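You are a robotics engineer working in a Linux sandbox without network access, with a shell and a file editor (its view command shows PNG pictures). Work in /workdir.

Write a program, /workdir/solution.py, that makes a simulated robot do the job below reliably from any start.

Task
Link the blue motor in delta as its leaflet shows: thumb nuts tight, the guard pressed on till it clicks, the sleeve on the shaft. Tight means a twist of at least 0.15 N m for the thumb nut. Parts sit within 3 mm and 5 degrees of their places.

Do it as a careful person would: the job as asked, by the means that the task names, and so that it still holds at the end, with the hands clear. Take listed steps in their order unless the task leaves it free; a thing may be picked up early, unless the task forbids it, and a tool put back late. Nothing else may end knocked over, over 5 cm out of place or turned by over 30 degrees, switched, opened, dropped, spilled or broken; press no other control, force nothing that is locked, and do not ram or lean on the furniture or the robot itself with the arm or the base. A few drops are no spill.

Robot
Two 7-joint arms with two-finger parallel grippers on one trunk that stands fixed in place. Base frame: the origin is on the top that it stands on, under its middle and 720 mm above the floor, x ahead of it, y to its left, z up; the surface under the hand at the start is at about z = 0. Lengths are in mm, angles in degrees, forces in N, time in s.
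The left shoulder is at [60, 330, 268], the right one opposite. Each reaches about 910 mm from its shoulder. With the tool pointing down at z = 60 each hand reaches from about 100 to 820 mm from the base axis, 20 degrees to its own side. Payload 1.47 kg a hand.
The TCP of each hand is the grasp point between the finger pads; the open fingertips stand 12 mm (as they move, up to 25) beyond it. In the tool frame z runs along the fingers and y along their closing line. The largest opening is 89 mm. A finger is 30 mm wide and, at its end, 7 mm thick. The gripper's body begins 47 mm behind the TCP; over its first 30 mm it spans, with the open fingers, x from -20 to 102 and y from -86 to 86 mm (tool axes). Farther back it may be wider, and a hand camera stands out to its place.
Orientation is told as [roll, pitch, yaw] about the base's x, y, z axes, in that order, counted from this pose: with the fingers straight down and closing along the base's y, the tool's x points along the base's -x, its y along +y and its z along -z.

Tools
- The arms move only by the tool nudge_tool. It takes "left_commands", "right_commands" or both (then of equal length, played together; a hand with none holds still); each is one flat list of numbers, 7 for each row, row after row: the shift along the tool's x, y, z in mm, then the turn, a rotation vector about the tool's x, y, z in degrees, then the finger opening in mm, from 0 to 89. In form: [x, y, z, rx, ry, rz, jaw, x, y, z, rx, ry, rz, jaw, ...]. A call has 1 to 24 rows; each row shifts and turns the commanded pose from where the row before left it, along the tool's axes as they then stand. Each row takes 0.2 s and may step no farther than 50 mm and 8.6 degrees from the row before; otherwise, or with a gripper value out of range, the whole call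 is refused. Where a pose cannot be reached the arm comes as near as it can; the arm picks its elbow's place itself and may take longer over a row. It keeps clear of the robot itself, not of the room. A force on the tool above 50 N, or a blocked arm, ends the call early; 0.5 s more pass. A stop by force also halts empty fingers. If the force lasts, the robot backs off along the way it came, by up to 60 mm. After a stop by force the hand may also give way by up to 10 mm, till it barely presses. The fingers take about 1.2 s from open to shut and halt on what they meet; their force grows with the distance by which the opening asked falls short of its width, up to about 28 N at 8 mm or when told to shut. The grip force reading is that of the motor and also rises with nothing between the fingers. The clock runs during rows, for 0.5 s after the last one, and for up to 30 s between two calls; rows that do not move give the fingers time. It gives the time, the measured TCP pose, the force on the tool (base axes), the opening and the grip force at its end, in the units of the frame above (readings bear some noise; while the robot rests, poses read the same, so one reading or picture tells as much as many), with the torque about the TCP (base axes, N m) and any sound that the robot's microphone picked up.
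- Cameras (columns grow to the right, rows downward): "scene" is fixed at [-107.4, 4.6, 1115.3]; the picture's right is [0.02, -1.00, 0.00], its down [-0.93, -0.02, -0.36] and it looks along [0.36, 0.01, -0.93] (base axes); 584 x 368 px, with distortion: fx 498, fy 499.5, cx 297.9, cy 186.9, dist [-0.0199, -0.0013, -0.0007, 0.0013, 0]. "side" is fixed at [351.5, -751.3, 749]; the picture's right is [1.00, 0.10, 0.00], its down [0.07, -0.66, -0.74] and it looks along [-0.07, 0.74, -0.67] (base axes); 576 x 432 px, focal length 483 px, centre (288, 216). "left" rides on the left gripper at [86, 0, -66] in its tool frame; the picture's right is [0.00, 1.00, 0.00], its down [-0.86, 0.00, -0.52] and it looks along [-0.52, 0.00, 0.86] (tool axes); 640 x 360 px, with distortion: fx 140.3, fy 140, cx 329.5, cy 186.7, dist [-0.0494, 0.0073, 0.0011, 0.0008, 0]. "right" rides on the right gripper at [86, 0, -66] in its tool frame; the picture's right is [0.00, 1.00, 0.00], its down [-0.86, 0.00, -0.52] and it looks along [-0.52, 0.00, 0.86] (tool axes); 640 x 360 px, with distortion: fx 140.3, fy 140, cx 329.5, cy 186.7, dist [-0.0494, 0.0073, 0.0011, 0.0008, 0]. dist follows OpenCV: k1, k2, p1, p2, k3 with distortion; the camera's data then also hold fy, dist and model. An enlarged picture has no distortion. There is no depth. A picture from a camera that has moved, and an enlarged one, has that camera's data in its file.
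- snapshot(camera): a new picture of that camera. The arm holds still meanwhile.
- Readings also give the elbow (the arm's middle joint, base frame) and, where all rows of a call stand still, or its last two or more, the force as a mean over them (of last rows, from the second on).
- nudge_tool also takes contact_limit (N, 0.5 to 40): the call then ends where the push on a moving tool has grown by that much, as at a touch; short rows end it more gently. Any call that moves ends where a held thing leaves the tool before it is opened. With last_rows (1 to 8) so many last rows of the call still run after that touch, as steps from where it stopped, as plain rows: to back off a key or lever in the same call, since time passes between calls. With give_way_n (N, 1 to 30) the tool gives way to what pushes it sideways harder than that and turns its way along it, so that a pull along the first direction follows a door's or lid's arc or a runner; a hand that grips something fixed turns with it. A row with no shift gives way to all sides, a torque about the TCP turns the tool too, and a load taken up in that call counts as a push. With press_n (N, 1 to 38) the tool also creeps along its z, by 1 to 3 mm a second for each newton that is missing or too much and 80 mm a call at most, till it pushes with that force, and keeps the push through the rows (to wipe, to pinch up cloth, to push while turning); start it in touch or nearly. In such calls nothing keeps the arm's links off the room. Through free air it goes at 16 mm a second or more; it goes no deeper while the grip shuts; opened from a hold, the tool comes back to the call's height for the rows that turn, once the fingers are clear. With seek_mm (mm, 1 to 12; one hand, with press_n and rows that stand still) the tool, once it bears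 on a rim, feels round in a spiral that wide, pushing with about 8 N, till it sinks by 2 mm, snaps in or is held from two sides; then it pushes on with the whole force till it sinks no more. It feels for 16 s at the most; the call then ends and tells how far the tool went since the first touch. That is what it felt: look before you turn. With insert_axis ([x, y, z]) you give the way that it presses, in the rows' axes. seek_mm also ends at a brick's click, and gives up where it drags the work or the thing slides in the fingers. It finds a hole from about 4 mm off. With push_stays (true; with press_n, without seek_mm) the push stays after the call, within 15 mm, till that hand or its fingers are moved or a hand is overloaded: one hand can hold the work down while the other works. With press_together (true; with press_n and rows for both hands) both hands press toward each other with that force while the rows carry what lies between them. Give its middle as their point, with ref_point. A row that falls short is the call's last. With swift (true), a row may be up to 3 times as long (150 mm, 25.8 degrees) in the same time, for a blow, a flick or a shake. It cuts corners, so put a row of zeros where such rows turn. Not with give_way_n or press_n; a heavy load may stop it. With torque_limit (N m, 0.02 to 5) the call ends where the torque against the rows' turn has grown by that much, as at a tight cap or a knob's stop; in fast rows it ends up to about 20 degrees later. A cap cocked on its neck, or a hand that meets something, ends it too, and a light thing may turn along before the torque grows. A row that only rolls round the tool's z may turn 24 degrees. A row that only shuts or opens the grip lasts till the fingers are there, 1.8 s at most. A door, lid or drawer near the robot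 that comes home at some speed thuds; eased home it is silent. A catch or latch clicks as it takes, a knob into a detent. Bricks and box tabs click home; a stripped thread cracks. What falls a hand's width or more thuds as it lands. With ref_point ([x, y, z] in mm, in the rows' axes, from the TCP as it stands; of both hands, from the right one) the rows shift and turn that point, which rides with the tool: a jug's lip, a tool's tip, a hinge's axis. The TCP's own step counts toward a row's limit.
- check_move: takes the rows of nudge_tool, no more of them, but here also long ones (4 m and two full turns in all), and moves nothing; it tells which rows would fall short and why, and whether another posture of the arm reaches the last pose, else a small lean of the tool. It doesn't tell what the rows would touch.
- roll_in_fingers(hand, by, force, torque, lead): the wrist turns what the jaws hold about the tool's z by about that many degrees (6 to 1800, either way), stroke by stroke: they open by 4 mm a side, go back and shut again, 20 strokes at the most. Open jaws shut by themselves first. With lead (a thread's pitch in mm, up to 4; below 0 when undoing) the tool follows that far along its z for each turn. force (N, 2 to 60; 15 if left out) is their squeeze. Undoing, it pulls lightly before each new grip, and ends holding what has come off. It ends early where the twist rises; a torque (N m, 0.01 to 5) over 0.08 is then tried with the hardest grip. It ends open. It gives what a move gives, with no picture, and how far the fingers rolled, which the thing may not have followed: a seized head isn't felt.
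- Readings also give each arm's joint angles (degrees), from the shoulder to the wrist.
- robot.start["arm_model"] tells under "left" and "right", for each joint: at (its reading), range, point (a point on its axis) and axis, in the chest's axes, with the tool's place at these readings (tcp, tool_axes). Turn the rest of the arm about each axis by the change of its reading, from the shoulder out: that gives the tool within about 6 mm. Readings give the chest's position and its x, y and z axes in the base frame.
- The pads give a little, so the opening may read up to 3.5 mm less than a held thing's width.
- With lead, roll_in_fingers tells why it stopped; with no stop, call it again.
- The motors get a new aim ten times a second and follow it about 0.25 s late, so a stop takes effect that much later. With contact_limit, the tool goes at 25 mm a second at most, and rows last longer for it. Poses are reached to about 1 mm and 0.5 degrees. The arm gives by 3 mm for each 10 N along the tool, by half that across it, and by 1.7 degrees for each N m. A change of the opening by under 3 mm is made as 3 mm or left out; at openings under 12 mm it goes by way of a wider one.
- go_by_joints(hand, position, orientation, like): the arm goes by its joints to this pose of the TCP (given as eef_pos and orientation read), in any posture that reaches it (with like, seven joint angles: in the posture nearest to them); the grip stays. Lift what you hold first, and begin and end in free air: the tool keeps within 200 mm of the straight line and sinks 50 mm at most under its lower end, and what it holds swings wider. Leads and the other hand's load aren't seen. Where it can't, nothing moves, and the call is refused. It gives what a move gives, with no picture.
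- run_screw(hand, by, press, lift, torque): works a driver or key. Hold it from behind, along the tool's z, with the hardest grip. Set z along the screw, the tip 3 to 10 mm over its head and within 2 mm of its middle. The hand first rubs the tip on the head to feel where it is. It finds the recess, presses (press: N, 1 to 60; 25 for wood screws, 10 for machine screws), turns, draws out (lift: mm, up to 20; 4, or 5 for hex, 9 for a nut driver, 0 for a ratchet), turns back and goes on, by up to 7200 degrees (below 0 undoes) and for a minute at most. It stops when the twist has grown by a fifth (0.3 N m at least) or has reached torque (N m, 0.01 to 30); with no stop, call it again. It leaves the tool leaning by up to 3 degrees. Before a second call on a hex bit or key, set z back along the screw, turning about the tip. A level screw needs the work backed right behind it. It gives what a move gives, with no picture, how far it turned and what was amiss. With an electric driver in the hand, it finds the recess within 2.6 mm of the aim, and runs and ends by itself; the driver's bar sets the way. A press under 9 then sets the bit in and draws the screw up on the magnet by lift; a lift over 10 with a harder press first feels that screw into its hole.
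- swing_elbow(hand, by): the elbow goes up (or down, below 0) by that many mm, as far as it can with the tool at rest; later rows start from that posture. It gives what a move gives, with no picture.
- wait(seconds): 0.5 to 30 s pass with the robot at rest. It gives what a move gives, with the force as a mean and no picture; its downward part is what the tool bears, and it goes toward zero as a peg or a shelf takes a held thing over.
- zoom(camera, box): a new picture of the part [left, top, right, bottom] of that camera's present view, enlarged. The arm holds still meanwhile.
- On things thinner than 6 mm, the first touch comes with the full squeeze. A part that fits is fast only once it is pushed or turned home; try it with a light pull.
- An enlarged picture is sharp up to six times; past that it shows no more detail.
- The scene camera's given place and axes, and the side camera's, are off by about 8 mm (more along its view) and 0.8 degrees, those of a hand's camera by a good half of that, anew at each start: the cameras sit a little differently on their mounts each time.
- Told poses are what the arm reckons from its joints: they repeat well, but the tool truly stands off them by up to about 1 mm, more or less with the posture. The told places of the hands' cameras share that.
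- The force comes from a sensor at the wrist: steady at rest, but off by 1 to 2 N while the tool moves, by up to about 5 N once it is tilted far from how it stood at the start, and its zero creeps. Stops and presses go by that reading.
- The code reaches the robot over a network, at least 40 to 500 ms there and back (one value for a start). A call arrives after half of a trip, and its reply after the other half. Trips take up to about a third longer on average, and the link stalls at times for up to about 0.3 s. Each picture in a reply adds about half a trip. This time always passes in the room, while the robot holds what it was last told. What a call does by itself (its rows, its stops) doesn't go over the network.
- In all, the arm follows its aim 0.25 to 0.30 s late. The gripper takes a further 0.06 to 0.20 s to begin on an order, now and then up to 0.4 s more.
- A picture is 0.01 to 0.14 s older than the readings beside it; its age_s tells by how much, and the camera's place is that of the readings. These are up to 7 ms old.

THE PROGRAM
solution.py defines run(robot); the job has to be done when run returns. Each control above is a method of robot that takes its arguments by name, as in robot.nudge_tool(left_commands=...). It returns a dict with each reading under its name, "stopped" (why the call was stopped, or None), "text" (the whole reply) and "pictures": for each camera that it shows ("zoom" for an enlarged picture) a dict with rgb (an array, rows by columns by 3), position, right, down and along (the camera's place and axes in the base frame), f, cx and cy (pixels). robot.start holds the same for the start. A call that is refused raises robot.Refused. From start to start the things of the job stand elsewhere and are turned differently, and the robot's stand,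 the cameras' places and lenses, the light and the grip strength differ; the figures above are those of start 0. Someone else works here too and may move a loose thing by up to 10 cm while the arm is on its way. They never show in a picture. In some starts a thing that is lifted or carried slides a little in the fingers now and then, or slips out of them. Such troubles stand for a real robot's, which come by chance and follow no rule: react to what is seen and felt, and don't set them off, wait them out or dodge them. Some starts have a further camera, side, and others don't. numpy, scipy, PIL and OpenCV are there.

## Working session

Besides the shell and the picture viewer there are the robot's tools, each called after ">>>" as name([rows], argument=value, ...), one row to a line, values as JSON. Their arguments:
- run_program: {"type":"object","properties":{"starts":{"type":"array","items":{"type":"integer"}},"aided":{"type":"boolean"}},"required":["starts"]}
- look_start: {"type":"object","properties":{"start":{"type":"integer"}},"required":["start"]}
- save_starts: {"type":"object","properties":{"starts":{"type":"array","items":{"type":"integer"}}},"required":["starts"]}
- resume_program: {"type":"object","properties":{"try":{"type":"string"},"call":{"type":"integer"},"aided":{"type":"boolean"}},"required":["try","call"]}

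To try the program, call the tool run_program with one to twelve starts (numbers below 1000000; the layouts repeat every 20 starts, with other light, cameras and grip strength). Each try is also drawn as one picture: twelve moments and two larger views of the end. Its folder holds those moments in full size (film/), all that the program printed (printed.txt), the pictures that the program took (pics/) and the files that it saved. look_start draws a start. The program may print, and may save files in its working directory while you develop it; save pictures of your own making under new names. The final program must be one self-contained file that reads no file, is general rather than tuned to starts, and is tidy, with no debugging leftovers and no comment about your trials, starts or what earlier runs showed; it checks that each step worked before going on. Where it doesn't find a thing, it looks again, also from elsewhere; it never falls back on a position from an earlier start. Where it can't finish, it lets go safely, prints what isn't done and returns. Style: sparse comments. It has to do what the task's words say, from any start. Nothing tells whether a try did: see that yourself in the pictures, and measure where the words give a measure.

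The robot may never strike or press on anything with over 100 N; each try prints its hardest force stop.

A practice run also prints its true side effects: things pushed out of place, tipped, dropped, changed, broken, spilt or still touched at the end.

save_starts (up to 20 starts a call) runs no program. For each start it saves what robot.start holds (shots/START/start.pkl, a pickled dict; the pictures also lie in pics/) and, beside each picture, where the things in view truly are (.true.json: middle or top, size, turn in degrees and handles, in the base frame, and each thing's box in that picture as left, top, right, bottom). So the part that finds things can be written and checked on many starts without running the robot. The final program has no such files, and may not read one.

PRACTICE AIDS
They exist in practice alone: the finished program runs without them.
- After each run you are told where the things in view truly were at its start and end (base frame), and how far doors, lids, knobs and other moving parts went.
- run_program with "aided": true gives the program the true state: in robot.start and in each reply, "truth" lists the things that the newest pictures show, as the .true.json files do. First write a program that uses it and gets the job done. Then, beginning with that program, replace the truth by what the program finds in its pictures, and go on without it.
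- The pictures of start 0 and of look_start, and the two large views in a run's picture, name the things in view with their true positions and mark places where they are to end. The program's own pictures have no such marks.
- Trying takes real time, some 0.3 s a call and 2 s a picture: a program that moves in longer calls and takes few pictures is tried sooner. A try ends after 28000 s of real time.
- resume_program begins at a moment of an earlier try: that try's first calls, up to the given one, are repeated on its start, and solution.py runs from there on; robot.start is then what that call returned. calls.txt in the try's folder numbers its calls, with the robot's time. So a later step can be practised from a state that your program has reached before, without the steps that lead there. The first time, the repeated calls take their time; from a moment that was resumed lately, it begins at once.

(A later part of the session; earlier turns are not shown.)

View /tmp/a.png

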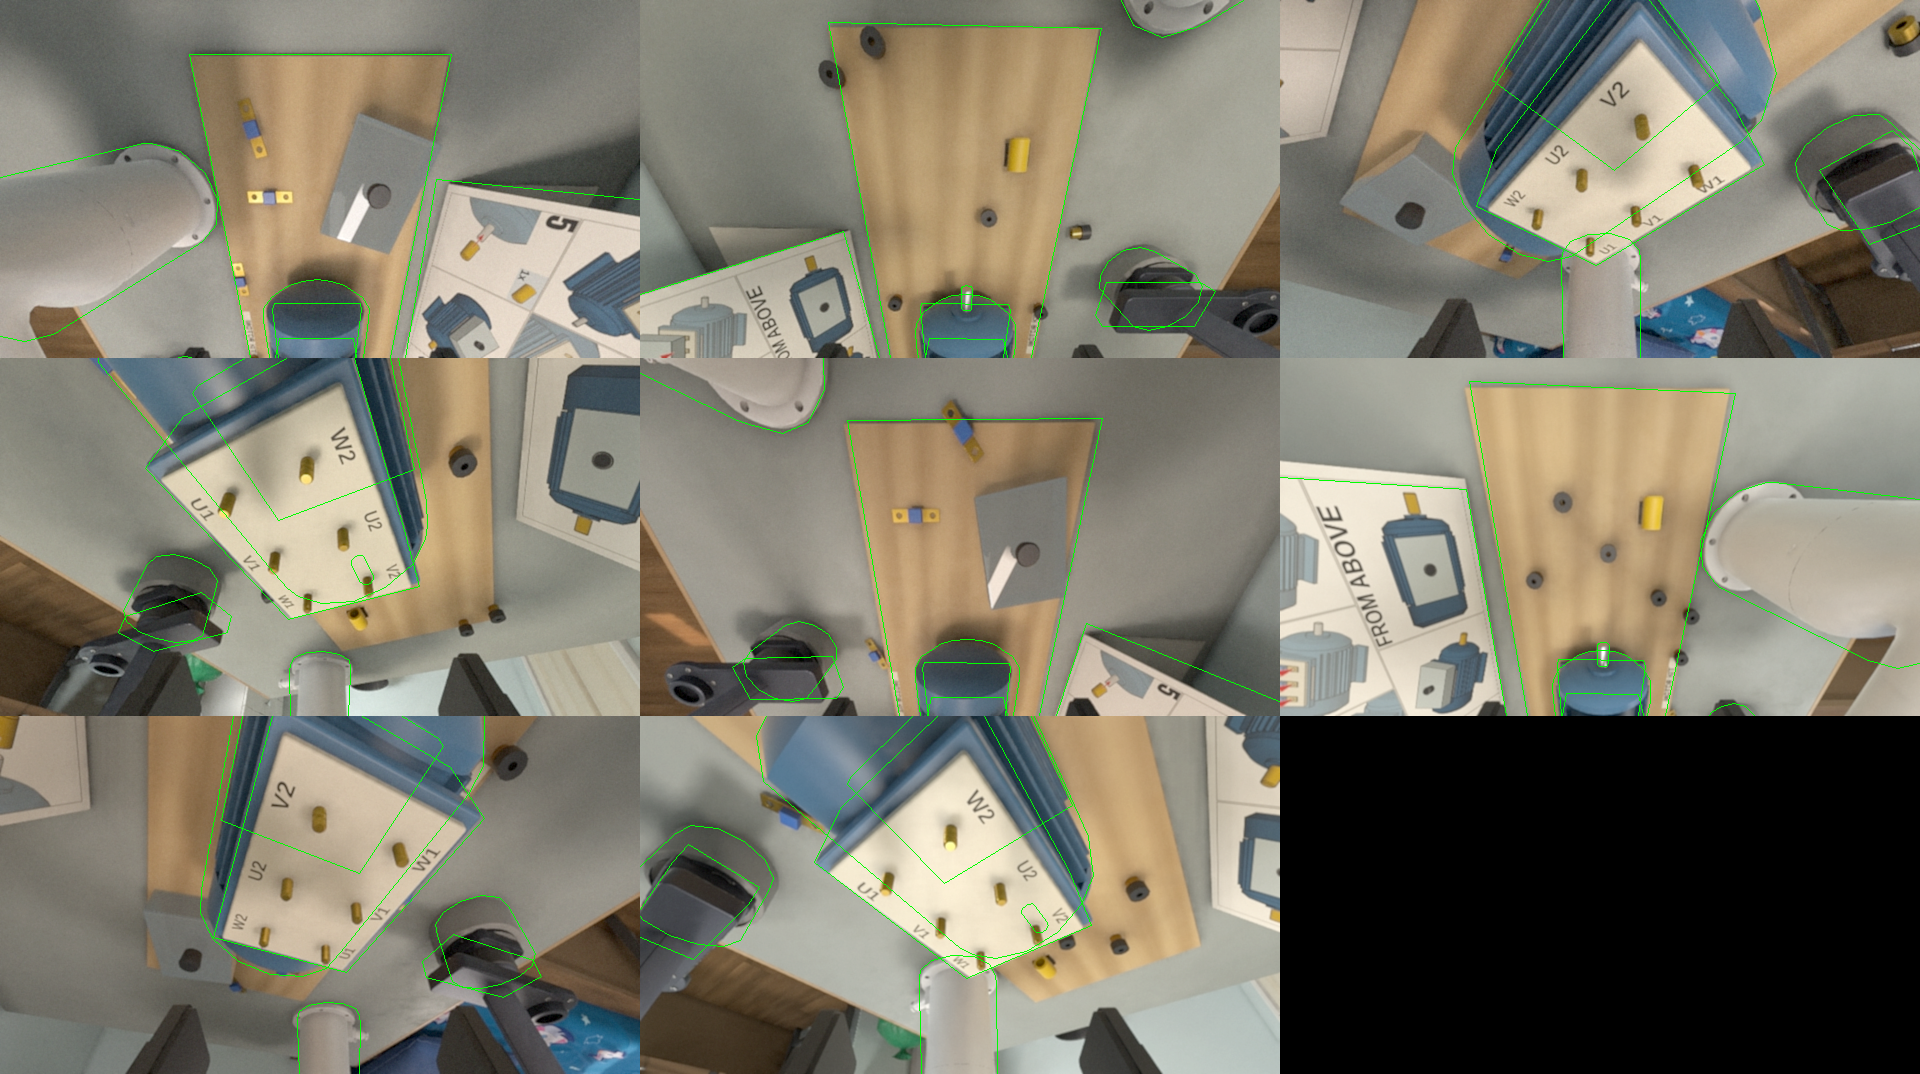

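```bash
cd /workdir && ls -la . src dev && cat src/a_geom.py src/b_view.py
```

```text
.:
total 76
drwxr-xr-x  9 agent agent  4096 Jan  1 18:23 .
drwxr-xr-x 22 root  root   4096 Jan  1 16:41 ..
drwxr-xr-x  2 agent agent  4096 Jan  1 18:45 __pycache__
drwxr-xr-x  2 agent agent  4096 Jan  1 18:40 dev
drwxr-xr-x  2 agent agent  4096 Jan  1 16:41 pics
drwxr-xr-x 21 agent agent  4096 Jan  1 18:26 runs
drwxr-xr-x 42 agent agent  4096 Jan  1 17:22 shots
-rw-r--r--  1 agent agent 38985 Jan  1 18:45 solution.py
drwxr-xr-x  2 agent agent  4096 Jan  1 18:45 src
drwxr-xr-x  3 agent agent  4096 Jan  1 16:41 start0

dev:
total 14876
drwxr-xr-x 2 agent agent     4096 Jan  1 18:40 .
drwxr-xr-x 9 agent agent     4096 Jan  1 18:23 ..
-rw-r--r-- 1 agent agent      884 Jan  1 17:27 ba.py
-rw-r--r-- 1 agent agent     3025 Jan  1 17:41 ba2.py
-rw-r--r-- 1 agent agent     2216 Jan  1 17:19 base.py
-rw-r--r-- 1 agent agent     3604 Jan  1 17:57 base2.py
-rwxr-xr-x 1 agent agent      318 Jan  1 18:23 build.sh
-rw-r--r-- 1 agent agent     7813 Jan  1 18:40 cal.pkl
-rw-r--r-- 1 agent agent 15130004 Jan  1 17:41 cams006.pkl
-rw-r--r-- 1 agent agent      908 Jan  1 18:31 dims.py
-rw-r--r-- 1 agent agent     1274 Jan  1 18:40 evalzoom.py
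-rw-r--r-- 1 agent agent      650 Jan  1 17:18 mont.py
-rw-r--r-- 1 agent agent     1461 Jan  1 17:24 prof.py
-rw-r--r-- 1 agent agent      875 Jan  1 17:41 rectv.py
-rw-r--r-- 1 agent agent      568 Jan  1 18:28 sheet.py
-rw-r--r-- 1 agent agent    35419 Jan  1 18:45 sol.py
-rw-r--r-- 1 agent agent     3235 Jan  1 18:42 viz.py

src:
total 60
drwxr-xr-x 2 agent agent  4096 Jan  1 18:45 .
drwxr-xr-x 9 agent agent  4096 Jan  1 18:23 ..
-rw-r--r-- 1 agent agent  1925 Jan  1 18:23 a_geom.py
-rw-r--r-- 1 agent agent  3156 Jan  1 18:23 b_view.py
-rw-r--r-- 1 agent agent 17749 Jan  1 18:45 c_fit.py
-rw-r--r-- 1 agent agent  5552 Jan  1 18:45 d_arm.py
-rw-r--r-- 1 agent agent  7037 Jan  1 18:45 e_room.py
-rw-r--r-- 1 agent agent  2128 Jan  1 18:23 harness.py
-rw-r--r-- 1 agent agent  1438 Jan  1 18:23 t_collect.py
"""Links the motor in delta: three links, six thumb nuts, the guard and the shaft sleeve.

Poses are 4x4 matrices in mm. The motor's frame has its origin in the middle of the
terminal plate's top, z up and the shaft toward -y.
"""
import itertools

import cv2
import numpy as np
from numpy.linalg import inv, norm
from scipy import ndimage
from scipy.optimize import least_squares
from scipy.spatial import ConvexHull
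from scipy.spatial.transform import Rotation

X, Y, Z = np.eye(3)


# ---------------------------------------------------------------- poses

def frame(position=(0, 0, 0), axes=np.eye(3)):
    pose = np.eye(4)
    pose[:3, :3], pose[:3, 3] = axes, position
    return pose


def shift(x=0.0, y=0.0, z=0.0):
    return frame((x, y, z))


def turn(axis, degrees=1.0):
    return frame(axes=Rotation.from_rotvec(np.multiply(axis, degrees), degrees=True).as_matrix())


def apply(pose, points):
    return np.asarray(points, float) @ pose[:3, :3].T + pose[:3, 3]


def rotvec(pose):
    return Rotation.from_matrix(pose[:3, :3]).as_rotvec(degrees=True)


def angle(a, b):
    return np.degrees(np.arctan2(norm(np.cross(a, b)), np.dot(a, b)))


def heading(vector):
    return np.degrees(np.arctan2(vector[1], vector[0]))


def wrap(degrees):
    return (degrees + 180) % 360 - 180


def swing(a, b):
    """The shortest turn that takes direction a to direction b."""
    axis = np.cross(a, b)
    return turn(axis / norm(axis) if norm(axis) > 1e-9 else X, angle(a, b))


def pointing_down(position, bearing):
    """A tool pose with the fingers down and the camera's side toward the bearing."""
    return frame(position) @ turn(Z, bearing) @ turn(X, 180)


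def split(pose):
    """A tool's lean from straight down, as a rotation vector, and its bearing."""
    lean = swing(-Z, pose[:3, 2])
    return rotvec(lean), heading(lean[:3, :3].T @ pose[:3, 0])


def gap(a, b):
    return norm(a[:3, 3] - b[:3, 3])


# ---------------------------------------------------------------- pictures

class View:
    """A picture with its camera; that of a hand follows the arm's present calibration."""

    def __init__(self, picture, arm=None, tool=None):
        self.arm, self.tool = arm, tool
        self.jaw = arm.opening if arm else None
        self.rgb = cv2.GaussianBlur(np.asarray(picture['rgb'], np.float32), (0, 0), 0.8)
        self.focal = np.array([picture['f'], picture.get('fy', picture['f'])], float)
        self.centre = np.array([picture['cx'], picture['cy']], float)
        self.dist = picture.get('dist')
        self.told = frame(picture['position'],
                          np.c_[picture['right'], picture['down'], picture['along']])

    @property
    def pose(self):
        return self.tool @ self.arm.mount if self.arm else self.told

    @property
    def white(self):
        return self.arm.white if self.arm else np.ones(3, np.float32)

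    def pixels(self, local):
        xy = local[..., :2] / np.maximum(local[..., 2:], 1e-3)
        if self.dist is not None:
            r2 = np.minimum((xy ** 2).sum(-1, keepdims=True), 9)
            xy = xy * (1 + self.dist[0] * r2 + self.dist[1] * r2 ** 2)
        return xy * self.focal + self.centre

    def project(self, points):
        return self.pixels(apply(inv(self.pose), points))

    def ray(self, uv):
        way = self.pose[:3, :3] @ [*((np.asarray(uv) - self.centre) / self.focal), 1]
        return way / norm(way)

    def at_height(self, uv, z):
        eye, way = self.pose[:3, 3], self.ray(uv)
        return eye + way * (z - eye[2]) / min(way[2], -1e-3)

    def scale(self, point):
        """Pixels per mm at that point."""
        return self.focal[0] / max(apply(inv(self.pose), point)[2], 1)

    def shows(self, uv, margin=0):
        height, width = self.rgb.shape[:2]
        return np.all((uv >= margin) & (uv <= np.array([width, height]) - 1 - margin), axis=-1)

    def sample(self, uv):
        colours = cv2.remap(self.rgb, uv.astype(np.float32), None, cv2.INTER_LINEAR,
                            borderMode=cv2.BORDER_REPLICATE)
        return colours / self.white


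def find_plate(views):
    """The place where a light patch is flanked by the motor's blue, summed over views."""
    grid = np.stack(np.meshgrid(np.arange(100, 600, 2.5), np.arange(-450, 450, 2.5),
                                [PLATE_Z], indexing='ij'), -1)[:, :, 0]
    total = np.zeros(grid.shape[:2])
    for view in views:
        uv = view.project(grid)
        rgb = view.sample(uv) * view.shows(uv)[..., None]
        blue = (rgb[..., 2] > 1.35 * rgb[..., 0] + 4).astype(float)
        light = ((rgb.min(-1) > 70) & (rgb[..., 0] > 0.9 * rgb[..., 2])
                 & (rgb[..., 2] > 0.58 * rgb[..., 0])).astype(float)
        ends = ndimage.uniform_filter(blue, (24, 12))
        flanks = np.sqrt(np.abs(np.roll(ends, 32, 1) * np.roll(ends, -30, 1)))
        total += ndimage.uniform_filter(light, (32, 44)) ** 3 * flanks
    total = ndimage.gaussian_filter(total, 2)
    best = np.unravel_index(total.argmax(), total.shape)
    return grid[best] if total[best] > 0.15 else None
```

```bash
cd /workdir && cat src/c_fit.py
```

```text
# ---------------------------------------------------------------- shapes

class Solid:
    """A convex piece of a model, or a flat mark that shows toward `facing`."""

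    def __init__(self, points, tone=None, facing=None, hole=False):
        self.points, self.tone = np.array(points, float), tone
        self.facing, self.hole = facing, hole
        self.planes = None
        if facing is None:
            self.planes = np.unique(ConvexHull(self.points).equations.round(5), axis=0)

    def distance(self, points):
        return (points @ self.planes[:, :3].T + self.planes[:, 3]).max(-1)

    def entry(self, eye, rays, grow=0.0):
        """The share of each ray at which it enters the solid, infinite if it misses."""
        slopes = rays @ self.planes[:, :3].T
        slopes[np.abs(slopes) < 1e-9] = 1e-9
        cuts = (grow - self.planes[:, :3] @ eye - self.planes[:, 3]) / slopes
        first = np.where(slopes < 0, cuts, -np.inf).max(1)
        return np.where(first < np.where(slopes > 0, cuts, np.inf).min(1), first, np.inf)


def block(low, high, bevel=0.0):
    """The corners of a box, its edges rounded off by the bevel."""
    points = []
    for signs in itertools.product((-1, 1), repeat=3):
        corner = np.where(np.array(signs) > 0, high, low) - bevel * np.array(signs)
        for way in ((1, 0, 0), (0, 1, 0), (0, 0, 1), (1, 1, 0), (1, 0, 1), (0, 1, 1)):
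            points.append(corner + bevel * np.multiply(signs, way) / norm(way))
    return np.unique(points, axis=0)


def lathe(profile, x=0.0, y=0.0, sides=20):
    """The points of a turned body about z, from (radius, height) pairs."""
    return [(x + r * np.cos(a), y + r * np.sin(a), z) for r, z in profile
            for a in np.arange(sides) * 2 * np.pi / sides]


PLATE_Z, BOARD, TABLE = 155.4, -146.0, -155.4
STUDS = [(x, y) for y in (-40, 0, 40) for x in (20, -20)]
PLATE = [Solid(block((-42.9, -59.9, -4.6), (42.9, 59.9, 0), 1.5), 'cream')] + [
    Solid(lathe([(2.7, 0.3), (2.7, 11), (1.7, 12)], x, y), 'brass') for x, y in STUDS]
SHAFT_TIP = shift(0, -129.8, -79) @ turn(X, 90)
SHAFT = [Solid(lathe([(7, -29), (7, -0.6), (6.4, 0)]), 'steel')]
LINK = [Solid(block((-7.95, -7.35, 1.7), (7.95, 7.35, 10.9), 1.5), 'blue'),
        Solid(block((-27.9, -7, 0), (27.9, 7, 1.7)), 'brass')] + [
    Solid(lathe([(3.1, 0.85)], x), 'brass', way, True) for x in (-20, 20) for way in (Z, -Z)]
NUT = [Solid(lathe([(10.25, 11), (10.25, 23)], sides=24), 'black'),
       Solid(lathe([(7.3, 0), (7.3, 11)]), 'brass'),
       Solid(lathe([(3.15, 23)]), 'bore', Z), Solid(lathe([(3, 0)]), 'bore', -Z)]
SLEEVE = [Solid(lathe([(10.9, 0), (10.9, 30.8), (9.4, 32.7)]), 'yellow'),
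          Solid(lathe([(7, 0)]), 'bore', -Z)]
GUARD = [Solid(lathe([(10.4, 36), (12.7, 56)]), 'black'),
         Solid(block((-46.5, -63.5, 0), (46.5, 63.5, 36)), 'grey'),
         Solid(block((-46.5, -63.5, 36), (46.5, 63.5, 36)), 'grey', Z)]
SHEET = block((0, -210, 0), (190, 210, 0))
SHEET[:, 2] = SHEET[:, 0] * 265 / 190
LEAFLET = [Solid(SHEET, 'cream', Z - X)]


def fingers(opening):
    tip = np.interp(opening, (40, 89), (25, 12))
    pad = block((-15, opening / 2, tip - 55), (15, opening / 2 + 7, tip))
    back = block((-9, opening / 2, tip - 70), (9, opening / 2 + 14, tip - 9))
    return [Solid(part * (1, side, 1)) for part in (pad, back) for side in (-1, 1)]


# ---------------------------------------------------------------- fitting shapes to pictures

# How the log of red, green and blue changes from a tone out to its surroundings.
CONTRAST = {'black': (0.6, 0.5, 0.4), 'bore': (0.5, 0.5, 0.5), 'blue': (0.9, 0.2, -0.8),
            'brass': (-0.45, -0.45, 0.9), 'yellow': (-0.45, -0.55, 1.0), 'grey': (1.0, 0, -1.0),
            'cream': (-0.9, -0.4, 0), 'steel': (0.5, 0, -0.5)}
FREE = (20, 20, 20, 30, 30, 30)
LEVEL = (20, 20, 0, 0, 0, 30)


def blockers_of(view, scene):
    blockers = list(scene)
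    if view.arm:
        blockers.append((fingers(view.jaw), view.tool))
    return blockers


def blocked(points, view, blockers):
    hidden = np.zeros(len(points), bool)
    for solids, pose in blockers:
        eye, local = apply(inv(pose), view.pose[:3, 3]), apply(inv(pose), points)
        for solid in solids:
            if solid.planes is not None:
                hidden |= solid.entry(eye, local - eye, 0.8) < 1
    return hidden


def outline(model, pose, view, blockers):
    """Visible points on the model's outlines, with their outward normals in the picture."""
    to_camera = inv(view.pose) @ pose
    eye = inv(to_camera)[:3, 3]
    points, normals, contrasts = [], [], []
    for solid in model:
        if solid.facing is not None and (eye - solid.points[0]) @ solid.facing < 0:
            continue
        uv = view.pixels(apply(to_camera, solid.points))
        a = cv2.convexHull(uv.astype(np.float32), returnPoints=False).ravel()
        b = np.roll(a, -1)
        sides = uv[b] - uv[a]
        lengths = norm(sides, axis=1) + 1e-9
        ends = np.cumsum(lengths)
        count = int(np.clip(ends[-1] / 4, 6, 150))
        along = (np.arange(count) + 0.5) * ends[-1] / count
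        k = np.searchsorted(ends, along)
        share = ((ends[k] - along) / lengths[k])[:, None]
        points.append(share * solid.points[a[k]] + (1 - share) * solid.points[b[k]])
        normals.append(sides[k, ::-1] * (1, -1) / lengths[k, None] * (-1 if solid.hole else 1))
        contrasts.append(np.tile(CONTRAST[solid.tone], (count, 1)))
    points, normals, contrasts = (np.concatenate(a) for a in (points, normals, contrasts))
    seen = view.shows(view.pixels(apply(to_camera, points)), 4)
    seen &= ~blocked(apply(pose, points), view, blockers)
    for solid in model:
        if solid.planes is not None:
            seen &= solid.entry(eye, points - eye, -0.8 if len(model) == 1 else -0.25) > 0.99
    return points[seen], normals[seen], contrasts[seen]


def find_edges(view, uv, normals, contrasts, reach):
    """How far along each normal the likeliest edge lies, in pixels, and its strength."""
    step = max(0.7, reach / 12)
    count = int(reach / step) + 3
    offsets = np.arange(-count, count + 1) * step
    lines = uv[:, None] + offsets[:, None] * normals[:, None]
    aside = normals[:, None, ::-1] * (1.3, -1.3)
    colours = (view.sample(lines - aside) + view.sample(lines) + view.sample(lines + aside)) / 3
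    slopes = (colours[:, 2:] - colours[:, :-2]) / (2 * min(step, 1.5))
    level = ndimage.uniform_filter1d(colours, max(3, int(6 / step) | 1), 1)[:, 1:-1]
    slopes /= level + 12
    strength = np.maximum((slopes * contrasts[:, None]).sum(-1), 0) + 0.35 * norm(slopes, axis=-1)
    offsets = offsets[1:-1]
    peak = (strength[:, 1:-1] >= strength[:, 2:]) & (strength[:, 1:-1] >= strength[:, :-2])
    near = np.exp(-(offsets[1:-1] / reach) ** 2)
    rows, best = np.arange(len(uv)), (strength[:, 1:-1] * peak * near).argmax(1) + 1
    before, top, after = (strength[rows, best + k] for k in (-1, 0, 1))
    fine = np.clip(0.5 * (before - after) / (before - 2 * top + after - 1e-9), -0.5, 0.5)
    return offsets[best] + fine * step, top * peak[rows, best - 1]


def match(model, pose, view, blockers, reach):
    """Outline points with the edge found for each: points, pixels, normals, misses, trust."""
    points, normals, contrasts = outline(model, pose, view, blockers)
    uv = view.project(apply(pose, points))
    if len(points) == 0:
        return points, uv, normals, np.zeros(0), np.zeros(0)
    misses, strength = find_edges(view, uv, normals, contrasts, reach)
    trust = np.clip((strength - 0.015) / 0.035, 0, 1)
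    return points, uv + misses[:, None] * normals, normals, misses, trust


def fit(model, pose, views, leeway=FREE, reaches=(4, 2, 1, 0.5), axes=np.eye(3), scene=()):
    """Moves the model onto the edges in the views.

    leeway gives the likely shift (mm) and turn (degrees) about the axes; reaches the
    distances (mm) at which edges are looked for, round by round.
    """
    middle = np.concatenate([solid.points for solid in model]).mean(0)
    blockers = [blockers_of(view, scene) for view in views]
    moved = np.zeros(6)
    for reach in reaches:
        centre, slopes, misses, trusts = apply(pose, middle), [], [], []
        for view, hiding in zip(views, blockers):
            pixels = max(2.0, reach * view.scale(centre))
            points, _, normals, miss, trust = match(model, pose, view, hiding, pixels)
            points = apply(pose, points)
            local = apply(inv(view.pose), points)
            pull = normals * view.focal / local[:, 2:]
            pull = np.c_[pull, -(pull * local[:, :2]).sum(1) / local[:, 2]] @ view.pose[:3, :3].T
            slopes.append(np.c_[pull @ axes, np.radians(np.cross(points - centre, pull)) @ axes]
                          / pixels)
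            misses.append(miss / pixels)
            trusts.append(trust)
        slopes, misses, trusts = (np.concatenate(a) for a in (slopes, misses, trusts))
        step, stiff = np.zeros(6), 0.5 / (np.array(leeway) + 1e-3) ** 2 / max(reach, 0.5) ** 2
        for width in (0.7, 0.4, 0.3):
            weighted = slopes.T * trusts / (1 + ((misses - slopes @ step) / width) ** 2) ** 2
            step = np.linalg.solve(weighted @ slopes + np.diag(stiff),
                                   weighted @ misses - stiff * moved)
        moved += step
        pose = frame(centre + axes @ step[:3]) @ turn(axes @ step[3:]) @ frame(-centre) @ pose
    return pose


def support(model, pose, view, scene=()):
    """The share of the model's visible outline that has an edge under it."""
    *_, misses, trust = match(model, pose, view, blockers_of(view, scene), 3.0)
    return (trust / (1 + (misses / 1.3) ** 4)).sum() / (len(trust) + 3)


def slide(model, pose, view, radius, level=False, scene=(), count=3):
    """The best few poses, with scores, from shifting the model about in the picture."""
    points, normals, contrasts = outline(model, pose, view, blockers_of(view, scene))
    if len(points) < 10:
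        return [(0.0, pose)]
    every = len(points) // 120 + 1
    points, normals, contrasts = apply(pose, points[::every]), normals[::every], contrasts[::every]
    centre = points.mean(0)
    scale, cells = view.scale(centre), int(np.clip(radius * 1.1, 6, 16))
    step = radius * scale / cells
    shifts = np.stack(np.meshgrid(*[np.arange(-cells, cells + 1) * step] * 2), -1)
    uv = view.project(points)[:, None] + shifts.reshape(-1, 2)
    across = max(0.8 * step, 1.5) * normals[:, None]
    change = np.log((view.sample(uv + across) + 12) / (view.sample(uv - across) + 12))
    score = np.clip((change * contrasts[:, None]).sum(-1), -0.15, 0.3).mean(0) / 0.3
    if model[0].tone in ('black', 'blue', 'yellow'):
        heart = model[0].points.mean(0)
        inner = view.project(apply(pose, heart + 0.7 * (model[0].points[::3] - heart)))
        inner = view.sample(inner[:, None] + shifts.reshape(-1, 2))
        score += 0.3 * has_tone(model[0].tone, inner).mean(0)
    score = score.reshape(shifts.shape[:2])
    peaks = np.argwhere(score == ndimage.maximum_filter(score, 3))
    found = []
    for i, j in sorted(peaks, key=lambda ij: -score[tuple(ij)])[:count]:
        way = view.pose[:3, :2] @ shifts[i, j] / scale
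        if level:
            way = view.at_height(view.project(centre + way), centre[2]) - centre
        found.append((score[i, j], frame(way) @ pose))
    return found


def track(model, pose, view, radius, leeway=FREE, axes=np.eye(3), scene=()):
    """The model's pose within about that radius of the one given, and its support."""
    reaches = [reach for reach in (5, 3) if reach < radius / 2] + [2, 1.5, 1, 0.5]
    found = []
    for _, guess in [(0, pose)] + slide(model, pose, view, radius, leeway[2] < 1, scene):
        guess = fit(model, guess, [view], leeway, reaches, axes, scene)
        found.append((guess, support(model, guess, view, scene)))
    return max(found, key=lambda pair: pair[1])


def adjust_mount(sightings, mount):
    """The camera's mount and the plate's pose that explain sightings from several sides."""
    matches = [(view, *match(PLATE, pose, view, blockers_of(view, ()), 2.5))
               for view, pose in sightings]

    def poses(x):
        return mount @ frame(x[:3]) @ turn(x[3:6]), frame(x[6:9]) @ turn(Z, x[9])

    def misses(x):
        camera, plate = poses(x)
        out = [x[:3] / 10, x[3:6] * 2]
        for view, points, edges, normals, _, trust in matches:
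            uv = view.pixels(apply(inv(view.tool @ camera) @ plate, points))
            out.append(((uv - edges) * normals).sum(1) * trust)
        return np.concatenate(out)

    first = sightings[0][1]
    start = [0] * 6 + [*first[:3, 3], heading(first[:3, 0])]
    result = least_squares(misses, least_squares(misses, start).x, loss='soft_l1', f_scale=0.5)
    return *poses(result.x), np.median(np.abs(result.fun))


# ---------------------------------------------------------------- telling the parts

def spins(step, *leans, full=360):
    return [turn(Z, yaw) @ lean for lean in leans for yaw in range(0, full, step)]


MODELS = {'link': LINK, 'nut': NUT, 'guard': GUARD, 'sleeve': SLEEVE}
ENDS = [np.eye(4), turn(X, 180)]
RESTS = {'link': spins(15, *ENDS, full=180) + spins(15, turn(X, 90)),
         'nut': ENDS + spins(30, turn(Y, 90)),
         'guard': spins(10, np.eye(4), full=180),
         'sleeve': ENDS + spins(30, turn(Y, 90))}
LEANS = {'link': spins(20, turn(Y, 15), turn(X, 30)), 'nut': spins(45, turn(Y, 60), turn(Y, 120)),
         'guard': [], 'sleeve': []}
SPOTS = {'dark': ((-0.4, -0.4, -0.2), 6, 21, 0.14, ('nut', 'guard')),
         'blue': ((-1, 0, 1), 3, 16, 0.3, ('link',)),
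         'yellow': ((0.4, 0.6, -1), 5, 23, 0.3, ('sleeve', 'nut'))}


def corners(kind):
    return np.concatenate([solid.points for solid in MODELS[kind]])


def middle(kind, pose):
    return apply(pose, (corners(kind).min(0) + corners(kind).max(0)) / 2)


def spots(view, centre, radius, pitch=1.5):
    """Dark, blue and yellow patches of a part's size, near a point and at its height."""
    steps = np.arange(-radius - 24, radius + 24, pitch)
    grid = centre + np.stack(np.meshgrid(steps, steps, [0], indexing='ij'), -1)[:, :, 0]
    uv = view.project(grid)
    logs = np.log(view.sample(uv) + 10)
    inside = view.shows(uv, 2) & (norm(grid - centre, axis=-1) < radius)
    found = []
    for name, (weights, core, ring, least, _) in SPOTS.items():
        feature = ndimage.gaussian_filter(logs @ weights, 1.5 / pitch)
        around = [np.roll(feature, np.round(ring / pitch * np.array([np.cos(a), np.sin(a)]))
                          .astype(int), (0, 1)) for a in np.arange(16) * np.pi / 8]
        score = ndimage.gaussian_filter(feature, core / pitch / 1.4) - np.sort(around, 0)[11]
        peaks = (score == ndimage.maximum_filter(score, int(20 / pitch))) & (score > least) & inside
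        found += [(score[i, j] / least, name, grid[i, j]) for i, j in np.argwhere(peaks)]
    found.sort(key=lambda spot: -spot[0])
    return [spot[1:] for spot in found
            if not blocked(spot[2][None], view, blockers_of(view, ()))[0]]


def has_tone(tone, rgb):
    red, green, blue = np.moveaxis(rgb + 4, -1, 0)
    pale = rgb.min(-1) + 12 > 0.7 * rgb.max(-1)
    golden = (blue < 0.53 * green) | (green > 0.84 * red) & (blue < 0.8 * green) & (green > 170)
    return {'black': pale & (green < 125), 'grey': pale, 'blue': blue > 1.35 * red,
            'brass': golden, 'yellow': golden}[tone]


def agreement(model, pose, view, scene=()):
    """The share of the model's visible face that has its colour, piece by piece."""
    solids = [solid for solid in model if solid.planes is not None]
    eye, shares, counts = apply(inv(pose), view.pose[:3, 3]), [], []
    for solid in solids:
        centre = solid.points.mean(0)
        points = np.concatenate([centre + share * (solid.points - centre)
                                 for share in np.arange(0.25, 0.9, 0.15)])
        entries = np.array([other.entry(eye, points - eye, 0 if other is solid else 0.7)
                            for other in solids])
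        points = apply(pose, points[entries.argmin(0) == solids.index(solid)])
        uv = view.project(points)
        uv = uv[view.shows(uv) & ~blocked(points, view, blockers_of(view, scene))]
        if len(uv):
            shares.append(has_tone(solid.tone, view.sample(uv[None])).mean())
            counts.append(len(uv) / len(solid.points) * (1 if solid is solids[0] else 0.5))
    return np.average(shares, weights=counts) if counts else 0.0


def merit(kind, pose, view, scene=()):
    model = MODELS[kind]
    return support(model, pose, view, scene) * (0.3 + 0.7 * agreement(model, pose, view, scene))


def identify(kind, view, uv, floor, scene=()):
    """The best pose, and its merit, of such a part near that pixel, lying on that height."""
    model = MODELS[kind]
    heart = model[0].points.mean(0)
    guesses, found = [], []
    for number, lean in enumerate(RESTS[kind] + LEANS[kind]):
        height = floor + apply(lean, heart)[2] - apply(lean, corners(kind))[:, 2].min()
        pose = frame(view.at_height(uv, height)) @ lean @ frame(-heart)
        score, pose = slide(model, pose, view, 9, True, scene, 1)[0]
        guesses.append((score, pose, number >= len(RESTS[kind])))
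    guesses.sort(key=lambda guess: -guess[0])
    for leaning, count in ((False, 5), (True, 3)):
        for pose in [guess[1] for guess in guesses if guess[2] == leaning][:count]:
            tilt = 15 * leaning
            pose = fit(model, pose, [view], (20, 20, 4, tilt, tilt, 30), (4, 3, 2, 1.5, 1, 1, 0.5),
                       scene=scene)
            found.append((pose, merit(kind, pose, view, scene) - 0.05 * leaning))
    return max(found, key=lambda pair: pair[1])
```

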